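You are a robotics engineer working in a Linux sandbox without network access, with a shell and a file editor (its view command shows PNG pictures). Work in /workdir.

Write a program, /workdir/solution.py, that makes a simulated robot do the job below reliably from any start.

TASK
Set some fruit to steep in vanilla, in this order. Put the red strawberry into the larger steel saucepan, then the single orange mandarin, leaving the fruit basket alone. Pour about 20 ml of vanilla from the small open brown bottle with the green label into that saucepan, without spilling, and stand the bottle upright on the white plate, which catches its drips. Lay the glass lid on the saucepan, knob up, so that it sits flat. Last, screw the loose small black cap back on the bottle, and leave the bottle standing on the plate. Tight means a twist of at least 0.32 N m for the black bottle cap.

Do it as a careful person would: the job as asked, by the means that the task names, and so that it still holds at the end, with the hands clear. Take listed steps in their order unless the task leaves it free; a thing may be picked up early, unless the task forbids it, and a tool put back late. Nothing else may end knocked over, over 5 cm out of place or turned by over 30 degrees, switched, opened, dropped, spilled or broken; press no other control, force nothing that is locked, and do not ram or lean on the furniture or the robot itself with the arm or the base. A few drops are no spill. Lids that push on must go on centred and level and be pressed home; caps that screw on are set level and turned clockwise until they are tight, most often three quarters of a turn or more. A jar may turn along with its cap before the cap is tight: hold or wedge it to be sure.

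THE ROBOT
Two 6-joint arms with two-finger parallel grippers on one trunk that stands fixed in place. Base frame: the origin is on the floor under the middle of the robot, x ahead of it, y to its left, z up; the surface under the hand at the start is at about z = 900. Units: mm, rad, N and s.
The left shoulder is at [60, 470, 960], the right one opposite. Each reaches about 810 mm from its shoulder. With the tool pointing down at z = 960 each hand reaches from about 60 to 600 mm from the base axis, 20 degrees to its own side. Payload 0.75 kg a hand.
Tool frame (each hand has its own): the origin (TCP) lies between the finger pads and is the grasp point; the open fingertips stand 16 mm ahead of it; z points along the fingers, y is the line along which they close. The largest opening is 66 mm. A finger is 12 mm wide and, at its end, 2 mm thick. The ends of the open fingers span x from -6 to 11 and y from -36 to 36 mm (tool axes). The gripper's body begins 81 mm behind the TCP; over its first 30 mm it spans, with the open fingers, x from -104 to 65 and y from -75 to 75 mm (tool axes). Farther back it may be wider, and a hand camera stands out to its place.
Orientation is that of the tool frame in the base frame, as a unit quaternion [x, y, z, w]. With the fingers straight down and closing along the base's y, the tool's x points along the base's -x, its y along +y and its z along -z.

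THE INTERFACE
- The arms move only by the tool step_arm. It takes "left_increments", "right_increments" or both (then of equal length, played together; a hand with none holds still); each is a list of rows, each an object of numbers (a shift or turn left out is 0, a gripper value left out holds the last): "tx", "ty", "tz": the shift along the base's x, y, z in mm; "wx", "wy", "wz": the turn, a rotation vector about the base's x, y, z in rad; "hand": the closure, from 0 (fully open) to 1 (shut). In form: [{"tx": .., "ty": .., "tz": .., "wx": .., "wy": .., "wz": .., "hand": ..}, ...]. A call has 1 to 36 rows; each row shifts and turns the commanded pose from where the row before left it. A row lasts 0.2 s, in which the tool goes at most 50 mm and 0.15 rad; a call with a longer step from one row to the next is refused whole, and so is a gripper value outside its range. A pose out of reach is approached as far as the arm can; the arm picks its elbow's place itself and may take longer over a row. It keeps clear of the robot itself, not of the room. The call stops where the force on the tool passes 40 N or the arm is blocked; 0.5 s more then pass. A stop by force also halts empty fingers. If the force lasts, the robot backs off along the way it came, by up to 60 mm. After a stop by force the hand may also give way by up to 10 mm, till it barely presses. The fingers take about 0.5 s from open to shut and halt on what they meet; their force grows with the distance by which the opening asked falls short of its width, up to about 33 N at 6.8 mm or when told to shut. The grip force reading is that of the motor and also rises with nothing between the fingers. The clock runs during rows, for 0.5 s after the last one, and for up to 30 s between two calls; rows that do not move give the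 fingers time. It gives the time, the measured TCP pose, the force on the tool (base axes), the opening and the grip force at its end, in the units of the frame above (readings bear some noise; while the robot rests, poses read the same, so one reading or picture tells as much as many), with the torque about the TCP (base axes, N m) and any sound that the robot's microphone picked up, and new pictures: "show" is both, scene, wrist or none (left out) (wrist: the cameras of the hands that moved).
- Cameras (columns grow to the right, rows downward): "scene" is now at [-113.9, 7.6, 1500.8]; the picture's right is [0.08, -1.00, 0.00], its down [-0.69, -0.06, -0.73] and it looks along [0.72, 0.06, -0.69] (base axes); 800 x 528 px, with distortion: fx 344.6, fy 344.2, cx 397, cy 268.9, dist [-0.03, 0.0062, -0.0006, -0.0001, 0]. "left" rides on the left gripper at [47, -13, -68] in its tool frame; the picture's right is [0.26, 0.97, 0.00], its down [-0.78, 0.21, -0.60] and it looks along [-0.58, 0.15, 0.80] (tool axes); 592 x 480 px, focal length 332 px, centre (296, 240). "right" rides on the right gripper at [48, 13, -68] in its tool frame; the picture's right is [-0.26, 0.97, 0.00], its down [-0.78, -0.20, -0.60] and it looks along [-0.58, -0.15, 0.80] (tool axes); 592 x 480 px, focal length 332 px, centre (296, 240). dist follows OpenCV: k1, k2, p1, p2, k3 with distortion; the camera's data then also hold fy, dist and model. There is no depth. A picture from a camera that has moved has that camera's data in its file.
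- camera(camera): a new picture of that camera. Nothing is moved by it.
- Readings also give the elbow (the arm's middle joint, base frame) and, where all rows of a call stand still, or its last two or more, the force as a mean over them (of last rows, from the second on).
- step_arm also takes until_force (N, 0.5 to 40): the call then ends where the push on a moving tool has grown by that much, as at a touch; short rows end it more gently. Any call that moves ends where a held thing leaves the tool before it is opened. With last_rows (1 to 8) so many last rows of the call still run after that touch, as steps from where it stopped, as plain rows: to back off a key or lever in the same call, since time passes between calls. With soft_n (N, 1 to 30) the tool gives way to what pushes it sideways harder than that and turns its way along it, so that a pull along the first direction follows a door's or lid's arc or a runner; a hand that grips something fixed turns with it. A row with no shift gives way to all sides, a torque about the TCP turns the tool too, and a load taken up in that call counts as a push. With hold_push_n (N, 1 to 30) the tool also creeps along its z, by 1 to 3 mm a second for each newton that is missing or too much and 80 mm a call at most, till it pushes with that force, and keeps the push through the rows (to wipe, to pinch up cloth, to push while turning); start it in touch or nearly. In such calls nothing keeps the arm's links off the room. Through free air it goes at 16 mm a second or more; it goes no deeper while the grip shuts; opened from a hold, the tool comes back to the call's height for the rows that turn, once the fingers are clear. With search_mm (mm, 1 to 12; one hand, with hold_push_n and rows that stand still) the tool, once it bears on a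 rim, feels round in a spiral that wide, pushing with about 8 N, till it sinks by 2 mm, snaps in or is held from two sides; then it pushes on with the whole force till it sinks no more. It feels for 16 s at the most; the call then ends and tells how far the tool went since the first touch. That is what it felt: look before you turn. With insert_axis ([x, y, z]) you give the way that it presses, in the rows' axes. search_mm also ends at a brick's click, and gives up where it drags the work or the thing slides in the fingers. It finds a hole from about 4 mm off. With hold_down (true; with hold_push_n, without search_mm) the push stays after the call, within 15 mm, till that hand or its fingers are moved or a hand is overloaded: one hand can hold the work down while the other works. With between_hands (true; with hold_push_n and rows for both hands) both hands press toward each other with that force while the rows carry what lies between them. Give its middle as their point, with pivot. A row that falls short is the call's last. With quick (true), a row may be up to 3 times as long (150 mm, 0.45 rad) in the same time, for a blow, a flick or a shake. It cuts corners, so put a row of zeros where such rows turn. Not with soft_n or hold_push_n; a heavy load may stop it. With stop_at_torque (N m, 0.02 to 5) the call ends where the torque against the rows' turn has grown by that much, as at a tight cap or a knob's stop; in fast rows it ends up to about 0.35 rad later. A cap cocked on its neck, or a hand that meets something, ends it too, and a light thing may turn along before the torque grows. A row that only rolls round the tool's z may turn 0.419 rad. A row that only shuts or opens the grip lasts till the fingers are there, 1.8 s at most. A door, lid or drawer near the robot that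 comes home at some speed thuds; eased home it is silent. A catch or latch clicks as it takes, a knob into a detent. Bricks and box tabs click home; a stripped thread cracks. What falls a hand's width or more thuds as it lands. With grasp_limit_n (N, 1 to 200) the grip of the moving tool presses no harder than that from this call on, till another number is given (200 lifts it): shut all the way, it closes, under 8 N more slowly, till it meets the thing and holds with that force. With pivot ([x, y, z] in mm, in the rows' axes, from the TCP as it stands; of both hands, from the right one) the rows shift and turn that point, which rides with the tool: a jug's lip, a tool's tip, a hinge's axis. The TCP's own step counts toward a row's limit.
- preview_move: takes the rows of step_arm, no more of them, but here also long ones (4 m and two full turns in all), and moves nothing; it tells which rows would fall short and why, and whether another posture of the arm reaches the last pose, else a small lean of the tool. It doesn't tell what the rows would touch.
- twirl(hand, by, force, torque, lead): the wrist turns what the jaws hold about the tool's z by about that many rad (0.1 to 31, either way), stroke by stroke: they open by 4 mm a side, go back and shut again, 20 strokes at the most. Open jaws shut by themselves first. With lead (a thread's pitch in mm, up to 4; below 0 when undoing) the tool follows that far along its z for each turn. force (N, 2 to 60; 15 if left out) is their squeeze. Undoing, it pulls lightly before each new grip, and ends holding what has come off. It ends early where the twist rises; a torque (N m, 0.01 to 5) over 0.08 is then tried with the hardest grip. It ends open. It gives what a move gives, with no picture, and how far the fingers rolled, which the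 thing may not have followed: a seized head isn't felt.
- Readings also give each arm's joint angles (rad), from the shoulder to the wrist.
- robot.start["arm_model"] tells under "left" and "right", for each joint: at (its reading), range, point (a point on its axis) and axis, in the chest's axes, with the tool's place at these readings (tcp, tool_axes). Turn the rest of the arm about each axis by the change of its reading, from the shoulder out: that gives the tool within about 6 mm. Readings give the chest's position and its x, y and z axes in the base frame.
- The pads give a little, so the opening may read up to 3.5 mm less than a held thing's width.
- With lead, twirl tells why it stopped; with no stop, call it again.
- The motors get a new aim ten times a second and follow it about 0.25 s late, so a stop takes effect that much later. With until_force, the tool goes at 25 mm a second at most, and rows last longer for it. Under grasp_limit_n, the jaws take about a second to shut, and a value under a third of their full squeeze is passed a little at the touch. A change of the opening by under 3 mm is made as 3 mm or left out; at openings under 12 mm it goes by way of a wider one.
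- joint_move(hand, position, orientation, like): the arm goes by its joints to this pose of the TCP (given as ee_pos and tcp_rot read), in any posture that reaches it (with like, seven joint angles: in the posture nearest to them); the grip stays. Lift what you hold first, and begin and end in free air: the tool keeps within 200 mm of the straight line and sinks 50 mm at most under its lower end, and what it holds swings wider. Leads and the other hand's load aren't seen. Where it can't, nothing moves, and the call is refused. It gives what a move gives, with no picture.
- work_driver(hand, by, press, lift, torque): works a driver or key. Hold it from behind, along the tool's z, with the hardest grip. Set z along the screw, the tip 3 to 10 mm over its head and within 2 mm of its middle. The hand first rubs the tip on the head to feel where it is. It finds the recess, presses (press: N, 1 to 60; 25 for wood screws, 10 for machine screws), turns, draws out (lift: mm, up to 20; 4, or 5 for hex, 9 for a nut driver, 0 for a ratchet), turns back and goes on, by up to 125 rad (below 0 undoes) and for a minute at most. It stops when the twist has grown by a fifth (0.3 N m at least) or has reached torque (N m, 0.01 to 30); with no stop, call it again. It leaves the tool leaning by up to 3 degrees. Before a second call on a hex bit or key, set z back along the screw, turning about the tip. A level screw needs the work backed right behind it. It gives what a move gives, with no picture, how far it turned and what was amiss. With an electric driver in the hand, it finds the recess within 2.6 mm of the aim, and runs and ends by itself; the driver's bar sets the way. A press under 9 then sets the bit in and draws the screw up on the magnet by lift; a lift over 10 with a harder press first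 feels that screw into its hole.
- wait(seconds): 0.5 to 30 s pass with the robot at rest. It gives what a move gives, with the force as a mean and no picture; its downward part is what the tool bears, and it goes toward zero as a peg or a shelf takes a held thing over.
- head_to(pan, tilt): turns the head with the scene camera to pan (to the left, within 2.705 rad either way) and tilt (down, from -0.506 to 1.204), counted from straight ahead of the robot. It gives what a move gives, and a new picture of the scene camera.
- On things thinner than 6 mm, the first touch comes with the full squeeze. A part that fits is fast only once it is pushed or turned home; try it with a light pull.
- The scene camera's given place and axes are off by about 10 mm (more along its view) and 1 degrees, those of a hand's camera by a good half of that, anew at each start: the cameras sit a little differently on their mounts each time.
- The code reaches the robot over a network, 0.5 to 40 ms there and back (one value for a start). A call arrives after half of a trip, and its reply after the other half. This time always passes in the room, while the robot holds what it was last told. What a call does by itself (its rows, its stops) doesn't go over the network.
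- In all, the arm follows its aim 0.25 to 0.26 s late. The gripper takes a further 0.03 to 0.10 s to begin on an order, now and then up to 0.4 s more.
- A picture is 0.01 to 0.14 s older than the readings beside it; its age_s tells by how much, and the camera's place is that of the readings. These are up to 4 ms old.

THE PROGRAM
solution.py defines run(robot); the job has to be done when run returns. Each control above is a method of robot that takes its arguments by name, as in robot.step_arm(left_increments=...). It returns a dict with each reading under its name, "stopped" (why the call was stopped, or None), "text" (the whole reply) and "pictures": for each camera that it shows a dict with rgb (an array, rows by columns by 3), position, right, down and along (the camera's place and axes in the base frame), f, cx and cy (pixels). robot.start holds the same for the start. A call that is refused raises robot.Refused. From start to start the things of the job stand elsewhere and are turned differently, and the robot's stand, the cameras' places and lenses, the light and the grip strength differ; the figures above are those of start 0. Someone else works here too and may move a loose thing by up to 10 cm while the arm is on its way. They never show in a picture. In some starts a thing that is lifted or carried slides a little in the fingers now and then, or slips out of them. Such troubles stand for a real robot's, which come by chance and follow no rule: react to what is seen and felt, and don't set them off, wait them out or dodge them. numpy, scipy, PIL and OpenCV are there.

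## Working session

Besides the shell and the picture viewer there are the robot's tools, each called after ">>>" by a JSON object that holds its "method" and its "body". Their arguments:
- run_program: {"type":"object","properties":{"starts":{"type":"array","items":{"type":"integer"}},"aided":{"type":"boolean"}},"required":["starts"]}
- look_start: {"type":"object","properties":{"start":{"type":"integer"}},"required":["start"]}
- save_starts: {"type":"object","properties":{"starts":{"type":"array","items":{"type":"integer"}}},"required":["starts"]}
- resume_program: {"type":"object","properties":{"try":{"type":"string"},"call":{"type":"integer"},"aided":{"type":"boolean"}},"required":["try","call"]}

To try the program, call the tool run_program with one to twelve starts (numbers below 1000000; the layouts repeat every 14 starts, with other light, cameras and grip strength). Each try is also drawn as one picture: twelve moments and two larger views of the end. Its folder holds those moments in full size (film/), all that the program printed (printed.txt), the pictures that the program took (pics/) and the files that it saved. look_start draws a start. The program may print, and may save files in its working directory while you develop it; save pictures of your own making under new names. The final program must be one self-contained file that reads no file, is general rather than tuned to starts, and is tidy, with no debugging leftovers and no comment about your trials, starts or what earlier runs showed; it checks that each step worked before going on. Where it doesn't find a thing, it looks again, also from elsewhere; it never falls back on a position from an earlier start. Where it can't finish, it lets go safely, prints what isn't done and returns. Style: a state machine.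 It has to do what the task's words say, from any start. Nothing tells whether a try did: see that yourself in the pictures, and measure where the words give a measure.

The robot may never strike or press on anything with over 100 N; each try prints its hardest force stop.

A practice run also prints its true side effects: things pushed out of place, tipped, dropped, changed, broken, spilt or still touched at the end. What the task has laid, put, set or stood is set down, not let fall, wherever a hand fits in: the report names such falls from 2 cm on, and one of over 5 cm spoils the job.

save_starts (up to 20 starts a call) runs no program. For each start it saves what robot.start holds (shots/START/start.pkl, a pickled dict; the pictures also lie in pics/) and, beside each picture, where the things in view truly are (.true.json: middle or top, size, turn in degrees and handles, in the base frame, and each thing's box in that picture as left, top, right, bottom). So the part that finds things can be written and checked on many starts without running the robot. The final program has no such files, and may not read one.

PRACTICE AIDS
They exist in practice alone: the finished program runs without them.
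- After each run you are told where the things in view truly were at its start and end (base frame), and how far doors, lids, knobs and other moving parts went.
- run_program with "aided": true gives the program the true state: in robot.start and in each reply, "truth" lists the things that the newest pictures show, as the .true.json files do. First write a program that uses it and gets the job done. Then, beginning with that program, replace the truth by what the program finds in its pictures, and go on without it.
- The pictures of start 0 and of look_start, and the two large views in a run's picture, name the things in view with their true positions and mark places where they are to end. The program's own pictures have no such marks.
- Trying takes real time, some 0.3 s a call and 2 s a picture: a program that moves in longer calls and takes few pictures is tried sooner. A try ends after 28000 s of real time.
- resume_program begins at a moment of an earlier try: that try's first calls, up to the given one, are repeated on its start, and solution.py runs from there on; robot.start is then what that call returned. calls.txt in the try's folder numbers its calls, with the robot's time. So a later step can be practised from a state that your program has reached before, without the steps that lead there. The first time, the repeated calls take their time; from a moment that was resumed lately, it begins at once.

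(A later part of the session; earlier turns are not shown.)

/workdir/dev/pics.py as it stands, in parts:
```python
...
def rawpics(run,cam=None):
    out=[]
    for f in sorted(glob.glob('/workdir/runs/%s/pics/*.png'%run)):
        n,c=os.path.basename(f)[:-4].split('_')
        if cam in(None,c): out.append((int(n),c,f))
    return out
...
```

>>> {"method": "run_program", "body": {"starts": [110,111,112,113,114,115,116,117,118,119]}}

```text
start 110: the program ran to its end; ended at 641 s after 448 calls; force stops 4, the hardest at 40 N; side effects: none; picture: runs/058_start110/film.png
truly, at the start (base frame, mm): strawberry middle [413.0, -210.0, 922.0], turned -156.0 degrees; saucepan middle [693.0, 30.0, 949.0], turned 0.0 degrees; mandarin middle [551.0, 203.0, 923.0], turned 80.0 degrees; vanilla extract bottle middle [480.0, -210.0, 962.0], turned 73.0 degrees; side plate middle [371.0, -1.0, 910.0], turned 94.0 degrees; saucepan lid middle [376.0, 243.0, 929.0], turned -4.0 degrees; silicone spatula middle [430.0, 500.0, 906.0], turned -90.0 degrees; hob power key middle [644.0, 505.0, 903.0], slid to -0.0 (shut 0.0, open 2.0); ramekin middle [650.0, -410.0, 923.0], turned -90.0 degrees; hob plus key middle [644.0, 542.0, 903.0], slid to -0.0 (shut 0.0, open 2.0); hob minus key middle [644.0, 570.0, 903.0], slid to -0.0 (shut 0.0, open 2.0); back right ring key middle [644.0, 607.0, 903.0], slid to -0.0 (shut 0.0, open 2.0)
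truly, at the end (base frame, mm): strawberry middle [523.0, 76.0, 921.0], turned -132.0 degrees; saucepan middle [654.0, 42.0, 949.0], turned -4.0 degrees; mandarin middle [569.0, 96.0, 928.0], turned -54.0 degrees; vanilla extract bottle middle [373.0, -5.0, 968.0], turned 55.0 degrees; side plate middle [371.0, -1.0, 910.0], turned 94.0 degrees; saucepan lid middle [572.0, 48.0, 1016.0], turned 78.0 degrees; silicone spatula middle [430.0, 500.0, 906.0], turned -90.0 degrees; ramekin middle [650.0, -410.0, 923.0], turned -90.0 degrees; whisk middle [730.0, -290.0, 927.0], turned 3.0 degrees; black bottle cap middle [373.0, -5.0, 1025.0], turned 35.0 degrees; top baking drawer middle [495.0, 365.0, 756.0], slid to 0.0 (shut 0.0, open 380.0)
truly, parts that move: hob power key slides from 0 (shut) to 2 (open) mm: -0 at the start, -0 to -0 on the way, -0 at the end; hob plus key slides from 0 (shut) to 2 (open) mm: -0 at the start, -0 to -0 on the way, -0 at the end; hob minus key slides from 0 (shut) to 2 (open) mm: -0 at the start, -0 to -0 on the way, -0 at the end; back right ring key slides from 0 (shut) to 2 (open) mm: -0 at the start, -0 to -0 on the way, -0 at the end; top baking drawer slides from 0 (shut) to 380 (open) mm: 0 at the start, 0 to 0 on the way, 0 at the end; dial turns from 0 (shut) to 355 (open) degrees: 0 at the start, 0 to 0 on the way, 0 at the end; second baking drawer slides from 0 (shut) to 380 (open) mm: 0 at the start, 0 to 0 on the way, 0 at the end
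seat_cap: the bottle's mouth is not to be seen
Done, with about 23 ml poured.

start 111: the program ran to its end; ended at 659 s after 427 calls; force stops 0; side effects: none; picture: runs/058_start111/film.png
truly, at the start (base frame, mm): strawberry middle [369.0, -250.0, 922.0], turned 127.0 degrees; saucepan middle [693.0, 80.0, 949.0], turned 0.0 degrees; mandarin middle [569.0, 277.0, 923.0], turned 92.0 degrees; vanilla extract bottle middle [414.0, -123.0, 962.0], turned 6.0 degrees; side plate middle [393.0, 65.0, 910.0], turned -175.0 degrees; saucepan lid middle [414.0, 305.0, 929.0], turned -179.0 degrees; black bottle cap middle [341.0, 60.0, 914.0], turned -175.0 degrees; ramekin middle [650.0, -360.0, 923.0], turned -90.0 degrees
truly, at the end (base frame, mm): strawberry middle [646.0, 88.0, 928.0], turned -166.0 degrees; saucepan middle [680.0, 87.0, 949.0], turned -2.0 degrees; mandarin middle [611.0, 137.0, 934.0], turned 47.0 degrees; vanilla extract bottle middle [393.0, 63.0, 968.0], turned 52.0 degrees; side plate middle [393.0, 65.0, 910.0], turned -175.0 degrees; saucepan lid middle [597.0, 90.0, 1015.0], turned -112.0 degrees; silicone spatula middle [430.0, 550.0, 906.0], turned -90.0 degrees; black bottle cap middle [393.0, 63.0, 1025.0], turned -85.0 degrees; ramekin middle [650.0, -360.0, 923.0], turned -90.0 degrees; hob power key middle [644.0, 555.0, 903.0], slid to -0.0 (shut 0.0, open 2.0); hob plus key middle [644.0, 592.0, 903.0], slid to -0.0 (shut 0.0, open 2.0); top baking drawer middle [495.0, 415.0, 756.0], slid to 0.0 (shut 0.0, open 380.0); hob minus key middle [644.0, 620.0, 903.0], slid to -0.0 (shut 0.0, open 2.0)
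truly, parts that move: hob power key slides from 0 (shut) to 2 (open) mm: -0 at the start, -0 to -0 on the way, -0 at the end; hob plus key slides from 0 (shut) to 2 (open) mm: -0 at the start, -0 to -0 on the way, -0 at the end; top baking drawer slides from 0 (shut) to 380 (open) mm: 0 at the start, 0 to 0 on the way, 0 at the end; hob minus key slides from 0 (shut) to 2 (open) mm: -0 at the start, -0 to -0 on the way, -0 at the end; back right ring key slides from 0 (shut) to 2 (open) mm: -0 at the start, -0 to -0 on the way, -0 at the end; dial turns from 0 (shut) to 355 (open) degrees: 0 at the start, 0 to 0 on the way, 0 at the end; second baking drawer slides from 0 (shut) to 380 (open) mm: 0 at the start, 0 to 0 on the way, 0 at the end; back left ring key slides from 0 (shut) to 2 (open) mm: -0 at the start, -0 to -0 on the way, -0 at the end
Done, with about 19 ml poured.

start 112: the program ran to its end; ended at 607 s after 404 calls; force stops 4, the hardest at 40 N; side effects: none; picture: runs/058_start112/film.png
truly, at the start (base frame, mm): strawberry middle [351.0, -232.0, 922.0], turned 55.0 degrees; saucepan middle [693.0, 30.0, 949.0], turned 0.0 degrees; mandarin middle [563.0, 234.0, 923.0], turned -156.0 degrees; vanilla extract bottle middle [431.0, -210.0, 962.0], turned -119.0 degrees; side plate middle [395.0, -10.0, 910.0], turned -90.0 degrees; saucepan lid middle [401.0, 246.0, 929.0], turned -12.0 degrees; silicone spatula middle [430.0, 500.0, 906.0], turned -90.0 degrees; hob power key middle [644.0, 505.0, 903.0], slid to -0.0 (shut 0.0, open 2.0); ramekin middle [650.0, -410.0, 923.0], turned -90.0 degrees; hob plus key middle [644.0, 542.0, 903.0], slid to -0.0 (shut 0.0, open 2.0); hob minus key middle [644.0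, 570.0, 903.0], slid to -0.0 (shut 0.0, open 2.0)
truly, at the end (base frame, mm): strawberry middle [625.0, 36.0, 920.0], turned 180.0 degrees; saucepan middle [653.0, 40.0, 949.0], turned -5.0 degrees; mandarin middle [569.0, 64.0, 935.0], turned -59.0 degrees; vanilla extract bottle middle [394.0, -9.0, 968.0], turned -79.0 degrees; side plate middle [395.0, -10.0, 910.0], turned -90.0 degrees; saucepan lid middle [570.0, 45.0, 1015.0], turned -96.0 degrees; silicone spatula middle [430.0, 500.0, 906.0], turned -90.0 degrees; ramekin middle [650.0, -410.0, 923.0], turned -90.0 degrees; hob power key middle [644.0, 505.0, 903.0], slid to -0.0 (shut 0.0, open 2.0); hob plus key middle [644.0, 542.0, 903.0], slid to -0.0 (shut 0.0, open 2.0); hob minus key middle [644.0, 570.0, 903.0], slid to -0.0 (shut 0.0, open 2.0); black bottle cap middle [394.0, -9.0, 1025.0], turned -97.0 degrees; whisk middle [730.0, -290.0, 927.0], turned 3.0 degrees; top baking drawer middle [495.0, 365.0, 756.0], slid to 0.0 (shut 0.0, open 380.0)
truly, parts that move: hob power key slides from 0 (shut) to 2 (open) mm: -0 at the start, -0 to -0 on the way, -0 at the end; hob plus key slides from 0 (shut) to 2 (open) mm: -0 at the start, -0 to -0 on the way, -0 at the end; hob minus key slides from 0 (shut) to 2 (open) mm: -0 at the start, -0 to -0 on the way, -0 at the end; top baking drawer slides from 0 (shut) to 380 (open) mm: 0 at the start, 0 to 0 on the way, 0 at the end; dial turns from 0 (shut) to 355 (open) degrees: 0 at the start, 0 to 0 on the way, 0 at the end; back right ring key slides from 0 (shut) to 2 (open) mm: -0 at the start, -0 to -0 on the way, -0 at the end; second baking drawer slides from 0 (shut) to 380 (open) mm: 0 at the start, 0 to 0 on the way, 0 at the end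; front right ring key slides from 0 (shut) to 2 (open) mm: -0 at the start, -0 to -0 on the way, -0 at the end
Done, with about 22 ml poured.

start 113: the program ran to its end; ended at 580 s after 388 calls; force stops 0; side effects: mandarin was let fall 2 cm into its place; picture: runs/058_start113/film.png
truly, at the start (base frame, mm): strawberry middle [339.0, -162.0, 922.0], turned 32.0 degrees; saucepan middle [714.0, 128.0, 949.0], turned -7.0 degrees; mandarin middle [580.0, 300.0, 923.0], turned -90.0 degrees; vanilla extract bottle middle [408.0, -121.0, 962.0], turned 107.0 degrees; side plate middle [373.0, 76.0, 910.0], turned 176.0 degrees; saucepan lid middle [399.0, 334.0, 929.0], turned 1.0 degrees; black bottle cap middle [321.0, 80.0, 914.0], turned 176.0 degrees
truly, at the end (base frame, mm): strawberry middle [618.0, 183.0, 922.0], turned -113.0 degrees; saucepan middle [714.0, 128.0, 949.0], turned -7.0 degrees; mandarin middle [586.0, 140.0, 934.0], turned 107.0 degrees; vanilla extract bottle middle [372.0, 77.0, 968.0], turned 149.0 degrees; side plate middle [373.0, 76.0, 910.0], turned 176.0 degrees; saucepan lid middle [631.0, 139.0, 1015.0], turned 70.0 degrees; silicone spatula middle [430.0, 600.0, 906.0], turned -90.0 degrees; black bottle cap middle [372.0, 77.0, 1025.0], turned -85.0 degrees; ramekin middle [650.0, -310.0, 923.0], turned -90.0 degrees; top baking drawer middle [495.0, 465.0, 756.0], slid to 0.0 (shut 0.0, open 380.0); measuring cup middle [704.0, 353.0, 928.0], turned -125.0 degrees
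truly, parts that move: top baking drawer slides from 0 (shut) to 380 (open) mm: 0 at the start, 0 to 0 on the way, 0 at the end; dial turns from 0 (shut) to 355 (open) degrees: 0 at the start, 0 to 0 on the way, 0 at the end; hob plus key slides from 0 (shut) to 2 (open) mm: -0 at the start, -0 to -0 on the way, -0 at the end; second baking drawer slides from 0 (shut) to 380 (open) mm: 0 at the start, 0 to 0 on the way, 0 at the end
Done, with about 21 ml poured.

start 114: the program ran to its end; ended at 632 s after 452 calls; force stops 0; side effects: none; picture: runs/058_start114/film.png
truly, at the start (base frame, mm): strawberry middle [374.0, 39.0, 922.0], turned -143.0 degrees; saucepan middle [693.0, 230.0, 949.0], turned 0.0 degrees; mandarin middle [556.0, 432.0, 923.0], turned -91.0 degrees; vanilla extract bottle middle [485.0, -83.0, 962.0], turned 14.0 degrees; side plate middle [395.0, 190.0, 910.0], turned -90.0 degrees; saucepan lid middle [420.0, 400.0, 929.0], turned -90.0 degrees; black bottle cap middle [395.0, 138.0, 914.0], turned -90.0 degrees; tea towel middle [520.0, -728.0, 903.0], its own corners [[345.0, -626.0, 901.0], [348.0, -631.0, 903.0], [354.0, -629.0, 904.0], [359.0, -629.0, 906.0]], 26% lying open
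truly, at the end (base frame, mm): strawberry middle [599.0, 246.0, 921.0], turned 119.0 degrees; saucepan middle [693.0, 230.0, 949.0], turned 0.0 degrees; mandarin middle [634.0, 219.0, 937.0], turned 123.0 degrees; vanilla extract bottle middle [394.0, 190.0, 968.0], turned 73.0 degrees; side plate middle [394.0, 190.0, 910.0], turned -91.0 degrees; saucepan lid middle [609.0, 230.0, 1015.0], turned -105.0 degrees; black bottle cap middle [394.0, 190.0, 1025.0], turned -46.0 degrees; silicone spatula middle [430.0, 700.0, 906.0], turned -90.0 degrees; tea towel middle [520.0, -728.0, 903.0], its own corners [[345.0, -626.0, 901.0], [348.0, -631.0, 903.0], [354.0, -629.0, 904.0], [359.0, -629.0, 906.0]], 26% lying open; ramekin middle [650.0, -210.0, 923.0], turned -90.0 degrees; measuring cup middle [704.0, 453.0, 928.0], turned -125.0 degrees
truly, parts that move: top baking drawer slides from 0 (shut) to 380 (open) mm: 0 at the start, 0 to 0 on the way, 0 at the end; dial turns from 0 (shut) to 355 (open) degrees: 0 at the start, 0 to 0 on the way, 0 at the end; hob power key slides from 0 (shut) to 2 (open) mm: -0 at the start, -0 to -0 on the way, -0 at the end; hob plus key slides from 0 (shut) to 2 (open) mm: -0 at the start, -0 to -0 on the way, -0 at the end; hob minus key slides from 0 (shut) to 2 (open) mm: -0 at the start, -0 to -0 on the way, -0 at the end; second baking drawer slides from 0 (shut) to 380 (open) mm: 0 at the start, 0 to 0 on the way, 0 at the end; back right ring key slides from 0 (shut) to 2 (open) mm: -0 at the start, -0 to -0 on the way, -0 at the end
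take_lid: the lid is not where it was
take_lid: the left arm was stopped: stopped in row 8 (left hand): the held thing left the tool; the commanded pose is now the measured one
tighten_cap: the fingers have lost the cap
Done, with about 25 ml poured.

start 115: the program ran to its end; ended at 644 s after 429 calls; force stops 17, the hardest at 40 N; side effects: mandarin was let fall 2 cm into its place; picture: runs/058_start115/film.png
truly, at the start (base frame, mm): strawberry middle [320.0, -243.0, 922.0], turned -131.0 degrees; saucepan middle [693.0, 30.0, 949.0], turned 0.0 degrees; mandarin middle [566.0, 181.0, 923.0], turned 89.0 degrees; vanilla extract bottle middle [500.0, -159.0, 962.0], turned 170.0 degrees; side plate middle [395.0, -10.0, 910.0], turned -90.0 degrees; saucepan lid middle [371.0, 237.0, 929.0], turned 81.0 degrees; silicone spatula middle [430.0, 500.0, 906.0], turned -90.0 degrees; black bottle cap middle [395.0, -62.0, 914.0], turned -90.0 degrees
truly, at the end (base frame, mm): strawberry middle [569.0, 96.0, 921.0], turned -41.0 degrees; saucepan middle [658.0, 33.0, 949.0], turned -5.0 degrees; mandarin middle [607.0, 4.0, 934.0], turned 147.0 degrees; vanilla extract bottle middle [394.0, -11.0, 968.0], turned -172.0 degrees; side plate middle [395.0, -10.0, 910.0], turned -90.0 degrees; saucepan lid middle [575.0, 41.0, 1015.0], turned 165.0 degrees; silicone spatula middle [430.0, 500.0, 906.0], turned -90.0 degrees; ramekin middle [650.0, -410.0, 923.0], turned -90.0 degrees; hob power key middle [644.0, 505.0, 903.0], slid to -0.0 (shut 0.0, open 2.0); black bottle cap middle [394.0, -11.0, 1025.0], turned -102.0 degrees; top baking drawer middle [495.0, 365.0, 756.0], slid to 0.0 (shut 0.0, open 380.0); whisk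 middle [730.0, -290.0, 927.0], turned 3.0 degrees
truly, parts that move: hob power key slides from 0 (shut) to 2 (open) mm: -0 at the start, -0 to -0 on the way, -0 at the end; hob plus key slides from 0 (shut) to 2 (open) mm: -0 at the start, -0 to -0 on the way, -0 at the end; hob minus key slides from 0 (shut) to 2 (open) mm: -0 at the start, -0 to -0 on the way, -0 at the end; top baking drawer slides from 0 (shut) to 380 (open) mm: 0 at the start, 0 to 0 on the way, 0 at the end; dial turns from 0 (shut) to 355 (open) degrees: 0 at the start, 0 to 0 on the way, 0 at the end; back right ring key slides from 0 (shut) to 2 (open) mm: -0 at the start, -0 to -0 on the way, -0 at the end; front left ring key slides from 0 (shut) to 2 (open) mm: -0 at the start, -0 to -0 on the way, -0 at the end; second baking drawer slides from 0 (shut) to 380 (open) mm: 0 at the start, 0 to 0 on the way, 0 at the end
take_lid: the left arm was stopped: stopped in row 8 (left hand): the held thing left the tool; the commanded pose is now the measured one
Done, with about 22 ml poured.

start 116: the program ran to its end; ended at 628 s after 397 calls; force stops 0; side effects: none; picture: runs/058_start116/film.png
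truly, at the start (base frame, mm): strawberry middle [427.0, -158.0, 922.0], turned -178.0 degrees; saucepan middle [693.0, 30.0, 949.0], turned 0.0 degrees; mandarin middle [580.0, 200.0, 923.0], turned -90.0 degrees; vanilla extract bottle middle [509.0, -198.0, 962.0], turned -155.0 degrees; side plate middle [395.0, -10.0, 910.0], turned -90.0 degrees; saucepan lid middle [441.0, 251.0, 929.0], turned 87.0 degrees; silicone spatula middle [430.0, 500.0, 906.0], turned -90.0 degrees; black bottle cap middle [395.0, -62.0, 914.0], turned -90.0 degrees
truly, at the end (base frame, mm): strawberry middle [579.0, 4.0, 921.0], turned 95.0 degrees; saucepan middle [662.0, 55.0, 949.0], turned -5.0 degrees; mandarin middle [621.0, 36.0, 928.0], turned 2.0 degrees; vanilla extract bottle middle [394.0, -11.0, 968.0], turned -124.0 degrees; side plate middle [395.0, -10.0, 910.0], turned -90.0 degrees; saucepan lid middle [581.0, 63.0, 1015.0], turned 158.0 degrees; silicone spatula middle [430.0, 500.0, 906.0], turned -90.0 degrees; ramekin middle [650.0, -410.0, 923.0], turned -90.0 degrees; black bottle cap middle [394.0, -11.0, 1025.0], turned -94.0 degrees; whisk middle [730.0, -290.0, 927.0], turned 3.0 degrees; top baking drawer middle [495.0, 365.0, 756.0], slid to 0.0 (shut 0.0, open 380.0)
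truly, parts that move: hob power key slides from 0 (shut) to 2 (open) mm: -0 at the start, -0 to -0 on the way, -0 at the end; hob plus key slides from 0 (shut) to 2 (open) mm: -0 at the start, -0 to -0 on the way, -0 at the end; top baking drawer slides from 0 (shut) to 380 (open) mm: 0 at the start, 0 to 0 on the way, 0 at the end; dial turns from 0 (shut) to 355 (open) degrees: 0 at the start, 0 to 0 on the way, 0 at the end; front right ring key slides from 0 (shut) to 2 (open) mm: -0 at the start, -0 to -0 on the way, -0 at the end; back left ring key slides from 0 (shut) to 2 (open) mm: -0 at the start, -0 to -0 on the way, -0 at the end; hob minus key slides from 0 (shut) to 2 (open) mm: -0 at the start, -0 to -0 on the way, -0 at the end; back right ring key slides from 0 (shut) to 2 (open) mm: -0 at the start, -0 to -0 on the way, -0 at the end
draw_pan: the pan is not where it was
draw_pan: the left arm was stopped: stopped in row 26 (left hand): the held thing left the tool; the commanded pose is now the measured one
Done, with about 21 ml poured.

start 117: the program ran to its end; ended at 670 s after 454 calls; force stops 0; side effects: none; picture: runs/058_start117/film.png
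truly, at the start (base frame, mm): strawberry middle [297.0, -224.0, 922.0], turned -14.0 degrees; saucepan middle [693.0, 30.0, 949.0], turned 0.0 degrees; mandarin middle [563.0, 228.0, 923.0], turned -78.0 degrees; vanilla extract bottle middle [460.0, -255.0, 962.0], turned -167.0 degrees; side plate middle [373.0, -12.0, 910.0], turned 4.0 degrees; saucepan lid middle [383.0, 231.0, 929.0], turned 80.0 degrees; silicone spatula middle [430.0, 500.0, 906.0], turned -90.0 degrees; ramekin middle [650.0, -410.0, 923.0], turned -90.0 degrees; hob power key middle [644.0, 505.0, 903.0], slid to -0.0 (shut 0.0, open 2.0); hob plus key middle [644.0, 542.0, 903.0], slid to -0.0 (shut 0.0, open 2.0); hob minus key middle [644.0, 570.0, 903.0], slid to -0.0 (shut 0.0, open 2.0); back right ring key middle [644.0, 607.0, 903.0], slid to -0.0 (shut 0.0, open 2.0)
truly, at the end (base frame, mm): strawberry middle [610.0, 70.0, 920.0], turned 165.0 degrees; saucepan middle [647.0, 30.0, 949.0], turned -9.0 degrees; mandarin middle [549.0, 88.0, 934.0], turned -96.0 degrees; vanilla extract bottle middle [372.0, -13.0, 968.0], turned -178.0 degrees; side plate middle [373.0, -12.0, 910.0], turned 4.0 degrees; saucepan lid middle [565.0, 42.0, 1015.0], turned 156.0 degrees; silicone spatula middle [430.0, 500.0, 906.0], turned -90.0 degrees; ramekin middle [650.0, -410.0, 923.0], turned -90.0 degrees; hob power key middle [644.0, 505.0, 903.0], slid to -0.0 (shut 0.0, open 2.0); hob minus key middle [644.0, 570.0, 903.0], slid to -0.0 (shut 0.0, open 2.0); back right ring key middle [644.0, 607.0, 903.0], slid to -0.0 (shut 0.0, open 2.0); whisk middle [730.0, -290.0, 927.0], turned 3.0 degrees; black bottle cap middle [372.0, -13.0, 1025.0], turned -96.0 degrees; front right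 ring key middle [644.0, 633.0, 903.0], slid to -0.0 (shut 0.0, open 2.0); top baking drawer middle [495.0, 365.0, 756.0], slid to 0.0 (shut 0.0, open 380.0)
truly, parts that move: hob power key slides from 0 (shut) to 2 (open) mm: -0 at the start, -0 to -0 on the way, -0 at the end; hob plus key slides from 0 (shut) to 2 (open) mm: -0 at the start, -0 to -0 on the way, -0 at the end; hob minus key slides from 0 (shut) to 2 (open) mm: -0 at the start, -0 to -0 on the way, -0 at the end; back right ring key slides from 0 (shut) to 2 (open) mm: -0 at the start, -0 to -0 on the way, -0 at the end; top baking drawer slides from 0 (shut) to 380 (open) mm: 0 at the start, 0 to 0 on the way, 0 at the end; front right ring key slides from 0 (shut) to 2 (open) mm: -0 at the start, -0 to -0 on the way, -0 at the end; dial turns from 0 (shut) to 355 (open) degrees: 0 at the start, 0 to 0 on the way, 0 at the end; back left ring key slides from 0 (shut) to 2 (open) mm: -0 at the start, -0 to -0 on the way, -0 at the end
take_fruit: the right arm was stopped: stopped in row 8 (right hand): the held thing left the tool; the commanded pose is now the measured one
Done, with about 24 ml poured.

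start 118: the program ran to its end; ended at 587 s after 386 calls; force stops 0; side effects: none; picture: runs/058_start118/film.png
truly, at the start (base frame, mm): strawberry middle [356.0, -222.0, 922.0], turned -83.0 degrees; saucepan middle [693.0, 80.0, 949.0], turned 0.0 degrees; mandarin middle [555.0, 316.0, 923.0], turned -46.0 degrees; vanilla extract bottle middle [525.0, -216.0, 962.0], turned 75.0 degrees; side plate middle [360.0, 42.0, 910.0], turned 92.0 degrees; saucepan lid middle [387.0, 278.0, 929.0], turned -170.0 degrees; black bottle cap middle [358.0, 94.0, 914.0], turned 92.0 degrees; ramekin middle [650.0, -360.0, 923.0], turned -90.0 degrees
truly, at the end (base frame, mm): strawberry middle [549.0, 138.0, 921.0], turned 20.0 degrees; saucepan middle [661.0, 111.0, 949.0], turned 0.0 degrees; mandarin middle [585.0, 67.0, 934.0], turned 50.0 degrees; vanilla extract bottle middle [361.0, 41.0, 968.0], turned 99.0 degrees; side plate middle [359.0, 42.0, 910.0], turned 93.0 degrees; saucepan lid middle [579.0, 112.0, 1015.0], turned -173.0 degrees; silicone spatula middle [430.0, 550.0, 906.0], turned -90.0 degrees; ramekin middle [650.0, -360.0, 923.0], turned -90.0 degrees; hob power key middle [644.0, 555.0, 903.0], slid to -0.0 (shut 0.0, open 2.0); black bottle cap middle [361.0, 41.0, 1025.0], turned -92.0 degrees; hob plus key middle [644.0, 592.0, 903.0], slid to -0.0 (shut 0.0, open 2.0); hob minus key middle [644.0, 620.0, 903.0], slid to -0.0 (shut 0.0, open 2.0); top baking drawer middle [495.0, 415.0, 756.0], slid to 0.0 (shut 0.0, open 380.0); measuring cup middle [704.0, 303.0, 928.0], turned -125.0 degrees; back right ring key middle [644.0, 657.0, 903.0], slid to -0.0 (shut 0.0, open 2.0)
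truly, parts that move: hob power key slides from 0 (shut) to 2 (open) mm: -0 at the start, -0 to -0 on the way, -0 at the end; hob plus key slides from 0 (shut) to 2 (open) mm: -0 at the start, -0 to -0 on the way, -0 at the end; top baking drawer slides from 0 (shut) to 380 (open) mm: 0 at the start, 0 to 0 on the way, 0 at the end; hob minus key slides from 0 (shut) to 2 (open) mm: -0 at the start, -0 to -0 on the way, -0 at the end; back right ring key slides from 0 (shut) to 2 (open) mm: -0 at the start, -0 to -0 on the way, -0 at the end; dial turns from 0 (shut) to 355 (open) degrees: 0 at the start, 0 to 0 on the way, 0 at the end; front right ring key slides from 0 (shut) to 2 (open) mm: -0 at the start, -0 to -0 on the way, -0 at the end; second baking drawer slides from 0 (shut) to 380 (open) mm: 0 at the start, 0 to 0 on the way, 0 at the end
Done, with about 22 ml poured.

start 119: the program ran to its end; ended at 726 s after 482 calls; force stops 2, the hardest at 40 N; side effects: none; picture: runs/058_start119/film.png
truly, at the start (base frame, mm): strawberry middle [329.0, -232.0, 922.0], turned 114.0 degrees; saucepan middle [698.0, 15.0, 949.0], turned -1.0 degrees; mandarin middle [556.0, 245.0, 923.0], turned 94.0 degrees; vanilla extract bottle middle [470.0, -316.0, 962.0], turned 145.0 degrees; side plate middle [377.0, -18.0, 910.0], turned 177.0 degrees; saucepan lid middle [400.0, 228.0, 929.0], turned -5.0 degrees; silicone spatula middle [430.0, 500.0, 906.0], turned -90.0 degrees; black bottle cap middle [325.0, -15.0, 914.0], turned 177.0 degrees
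truly, at the end (base frame, mm): strawberry middle [557.0, -22.0, 924.0], turned 42.0 degrees; saucepan middle [657.0, 24.0, 949.0], turned -6.0 degrees; mandarin middle [595.0, -7.0, 934.0], turned -39.0 degrees; vanilla extract bottle middle [377.0, -17.0, 968.0], turned 166.0 degrees; side plate middle [376.0, -18.0, 910.0], turned 177.0 degrees; saucepan lid middle [575.0, 33.0, 1015.0], turned -103.0 degrees; silicone spatula middle [430.0, 500.0, 906.0], turned -90.0 degrees; ramekin middle [650.0, -410.0, 923.0], turned -90.0 degrees; black bottle cap middle [377.0, -17.0, 1025.0], turned 176.0 degrees; whisk middle [730.0, -290.0, 927.0], turned 3.0 degrees; top baking drawer middle [495.0, 365.0, 756.0], slid to 0.0 (shut 0.0, open 380.0)
truly, parts that move: hob power key slides from 0 (shut) to 2 (open) mm: -0 at the start, -0 to -0 on the way, -0 at the end; hob plus key slides from 0 (shut) to 2 (open) mm: -0 at the start, -0 to -0 on the way, -0 at the end; hob minus key slides from 0 (shut) to 2 (open) mm: -0 at the start, -0 to -0 on the way, -0 at the end; top baking drawer slides from 0 (shut) to 380 (open) mm: 0 at the start, 0 to 0 on the way, 0 at the end; dial turns from 0 (shut) to 355 (open) degrees: 0 at the start, 0 to 0 on the way, 0 at the end; second baking drawer slides from 0 (shut) to 380 (open) mm: 0 at the start, 0 to 0 on the way, 0 at the end; back right ring key slides from 0 (shut) to 2 (open) mm: -0 at the start, -0 to -0 on the way, -0 at the end; front right ring key slides from 0 (shut) to 2 (open) mm: -0 at the start, -0 to -0 on the way, -0 at the end
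Done, with about 24 ml poured.
```

```bash
cd /workdir/dev; cat pools.py; cat pics.py | head -50; ls ../runs/058_start110/film
```

```text
from pics import *
import sys
rows=[]
for d in sorted(sum([glob.glob('/workdir/runs/%s*'%a) for a in sys.argv[1:]],[])):
    run=os.path.basename(d);f=[x for x in rawpics(run) if x[1]!='scene'][-1];p=load(f[2])
    g=cv2.GaussianBlur(p.grey,(0,0),2);c=cv2.HoughCircles(g.astype(np.uint8),cv2.HOUGH_GRADIENT,1,300,param1=60,param2=20,minRadius=95,maxRadius=125)
    c=np.clip(c[0,0,:2].astype(int),110,[480,370]) if c is not None else (296,240)
    rows.append(label(p.rgb[c[1]-110:c[1]+110,c[0]-110:c[0]+110],run[4:]))
save(tile(rows,5 if len(rows)<11 else 6,0.9))
from lib import *
import json
def rawpics(run,cam=None):
    out=[]
    for f in sorted(glob.glob('/workdir/runs/%s/pics/*.png'%run)):
        n,c=os.path.basename(f)[:-4].split('_')
        if cam in(None,c): out.append((int(n),c,f))
    return out
def load(f):
    j=json.load(open(f[:-4]+'.json'));j['rgb']=cv2.imread(f)[...,::-1];c=f[:-4].split('_')[-1];p=Picture(j,c if c!='scene' else None)
    return p
def label(im,t):
    im=np.ascontiguousarray(im);cv2.putText(im,str(t),(4,18),0,0.6,(255,255,0),2);return im
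if __name__=='__main__':
    import sys
    cols,scale=int(sys.argv[1]),float(sys.argv[2]);ims=[]
    for a in sys.argv[3:]:
        run,ns=a.split(':');P={n:f for n,c,f in rawpics(run)}
        for n in ns.split(','):
            for k in ([int(n)] if '-' not in n else [k for k in P if int(n.split('-')[0])<=k<=int(n.split('-')[1])]):
                ims.append(label((255*(cv2.resize(cv2.imread(P[k])[...,::-1],(592,480))/255.)**0.75).astype(np.uint8),k))
    save(tile(ims,cols,scale))
def loadm(f):
    p=load(f)
    if p.hand: p.mask_fingers(NOMINAL_MOUNT[p.hand])
    return p
def mapfor(run):
    import pickle
    pics=[loadm(f) for n,c,f in rawpics(run) if c!='scene' and n>0][6:18]
    m=CounterMap(pics);pics=[p for p in pics if p.located];m.rescale(pics,true_scale(pics));return m
00_0s.png
01_46s.png
02_89s.png
03_126s.png
04_153s.png
05_202s.png
06_244s.png
07_309s.png
08_381s.png
09_486s.png
10_571s.png
11_641s.png
```

View /workdir/runs/058_start114/film.png

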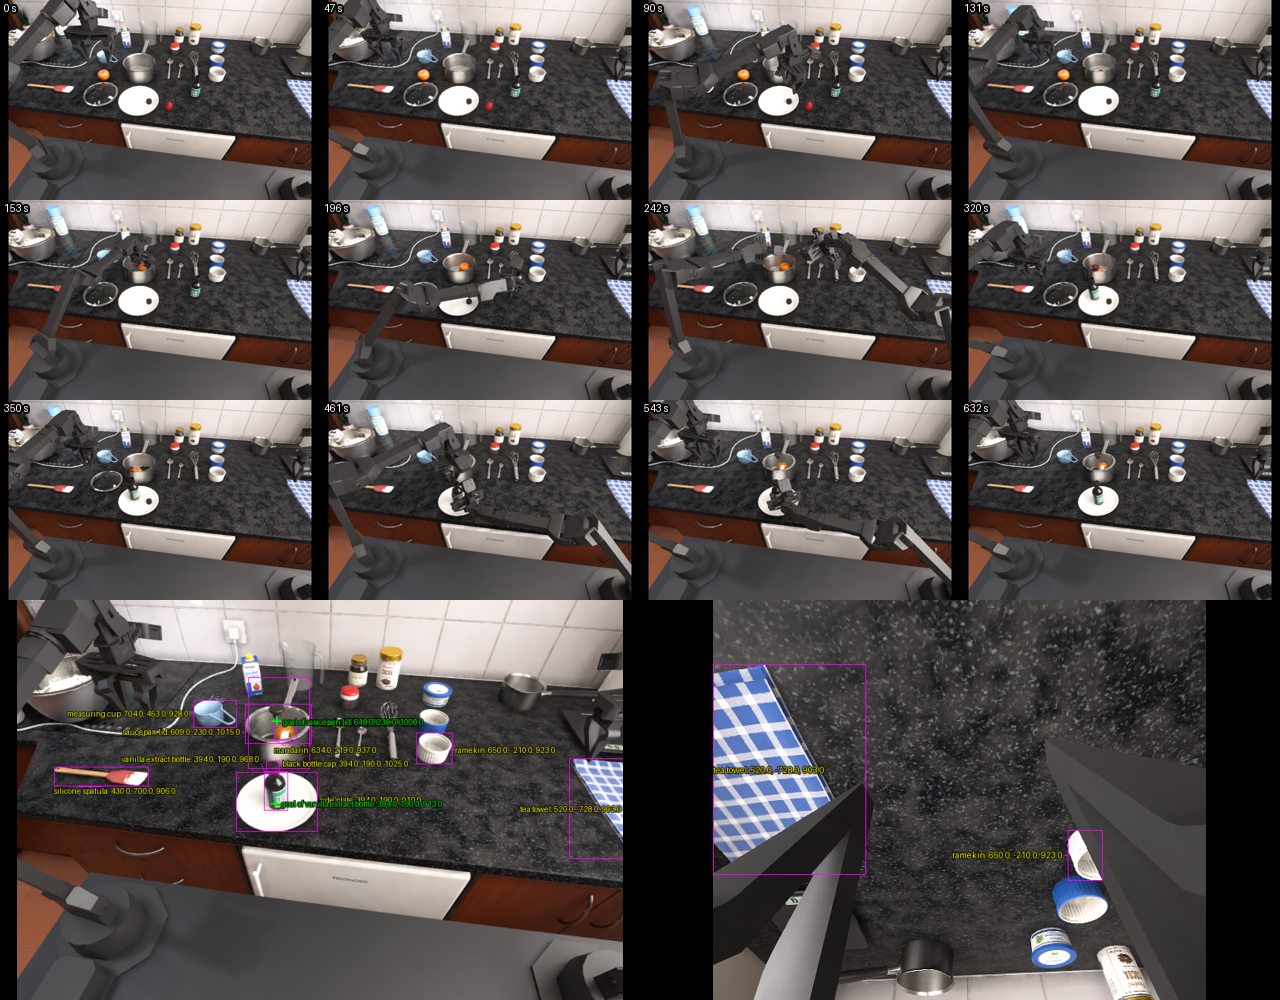

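```bash
cd /workdir/dev; python pools.py 058; cat ../runs/058_start114/pics/$(ls ../runs/058_start114/pics | grep json | sed -n 60p)
```

```text
{"position": [467.0, 45.1, 1233.4], "right": [0.7913, -0.6115, 0.0055], "down": [-0.556, -0.7231, -0.4099], "along": [0.2546, 0.3213, -0.9121], "f": 331.9, "cx": 296.0, "cy": 240.0, "age_s": 0.046}
```

View /tmp/a.png

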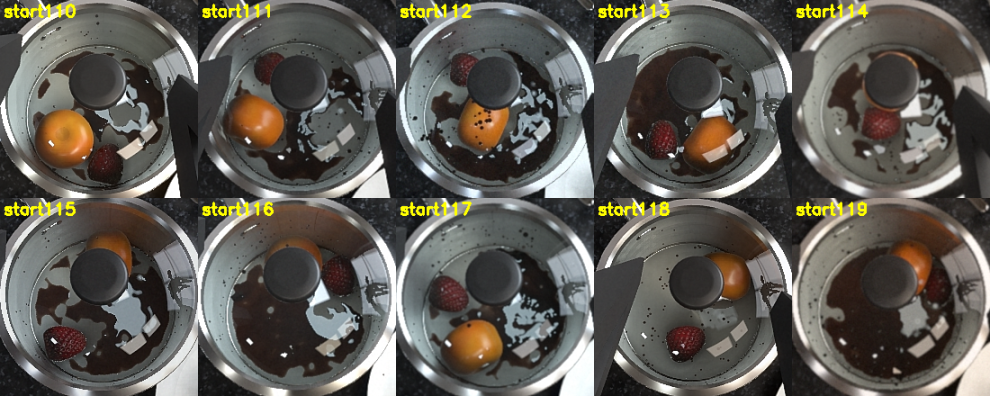

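```bash
cd /workdir/dev; grep -n "wait" ../runs/058_start118/calls.txt | head -24 | tr '\n' ' '; python - <<'E'
from pics import *
print([(n,c[0]) for n,c,f in rawpics('058_start118')][60:130])
E
```

```text
216:216 313.0 s wait 218:218 314.0 s wait 220:220 315.0 s wait 222:222 316.0 s wait 224:224 317.1 s wait 229:229 322.5 s wait 231:231 323.6 s wait 233:233 324.6 s wait 235:235 325.6 s wait 237:237 326.6 s wait 240:240 330.7 s wait 377:377 569.0 s wait 379:379 573.4 s wait 381:381 576.9 s wait 383:383 580.4 s wait [(176, 'r'), (177, 's'), (180, 'l'), (181, 'r'), (187, 'l'), (189, 'l'), (191, 'l'), (193, 'l'), (195, 'l'), (197, 'l'), (199, 'l'), (201, 'l'), (203, 'l'), (205, 'l'), (207, 'l'), (210, 'l'), (212, 'l'), (214, 'l'), (216, 'l'), (218, 'l'), (220, 'l'), (222, 'l'), (224, 'l'), (226, 'l'), (228, 'l'), (230, 'l'), (232, 'l'), (234, 'l'), (236, 'l'), (238, 'l'), (243, 'l'), (245, 'l'), (247, 'l'), (249, 'l'), (251, 'l'), (256, 'l'), (258, 'l'), (260, 'l'), (262, 'l'), (264, 'l'), (271, 'l'), (272, 'l'), (275, 's'), (277, 'r'), (282, 'r'), (288, 'l'), (289, 's'), (291, 'l'), (294, 'l'), (298, 'l'), (299, 's'), (303, 'r'), (305, 'r'), (313, 'r'), (320, 'r'), (322, 'r'), (325, 'r'), (329, 'l'), (330, 's'), (332, 'l'), (335, 'l'), (339, 'l'), (343, 'r'), (345, 'r'), (347, 'r'), (350, 'r'), (353, 'r'), (358, 'l'), (360, 'l'), (361, 'l')]
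```

```bash
cd /workdir/dev; python pics.py 5 0.5 058_start118:181,187,195,205,210,212,214,216,218,222,226,228,232,238,243,247,251,256,264,271
```

```text
(no output)
```

View /tmp/a.png

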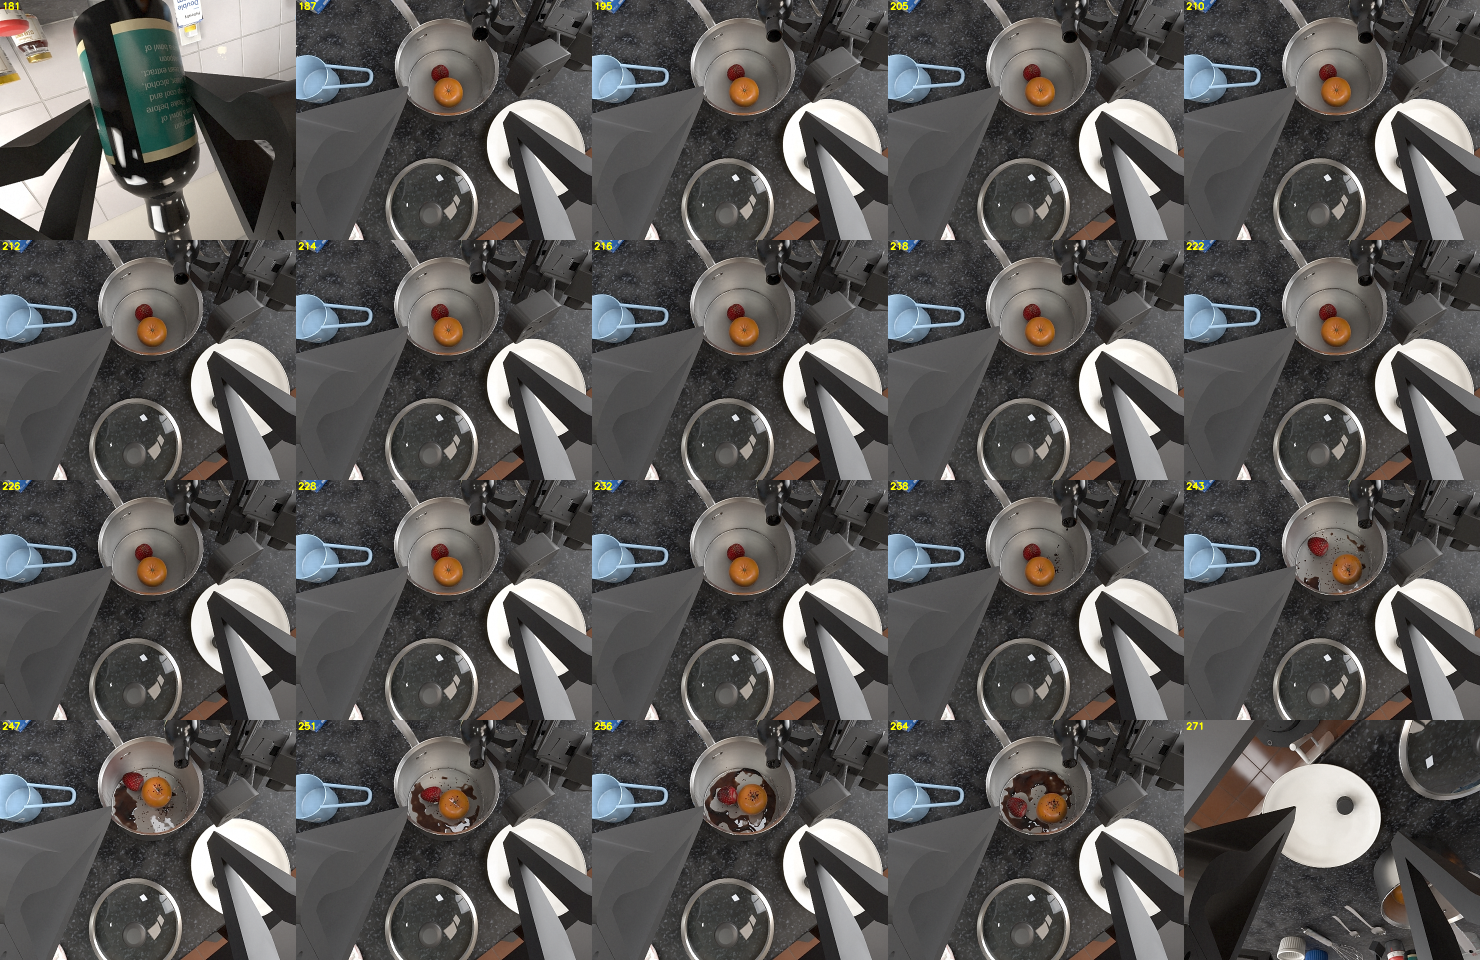

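```bash
cd /workdir/dev; python - <<'E'
from pics import *
print([(n,c[0]) for n,c,f in rawpics('058_start118')][130:])
E
python pics.py 4 0.62 058_start118:303,305,313,320,322,325,$(python - <<'E'
from pics import *
print(','.join(str(n) for n,c,f in rawpics('058_start118')[-6:]))
E
)
```

```text
[(364, 'l'), (370, 'l'), (372, 'l'), (411, 'l'), (414, 'l'), (416, 'l'), (418, 'l'), (420, 'l')]
```

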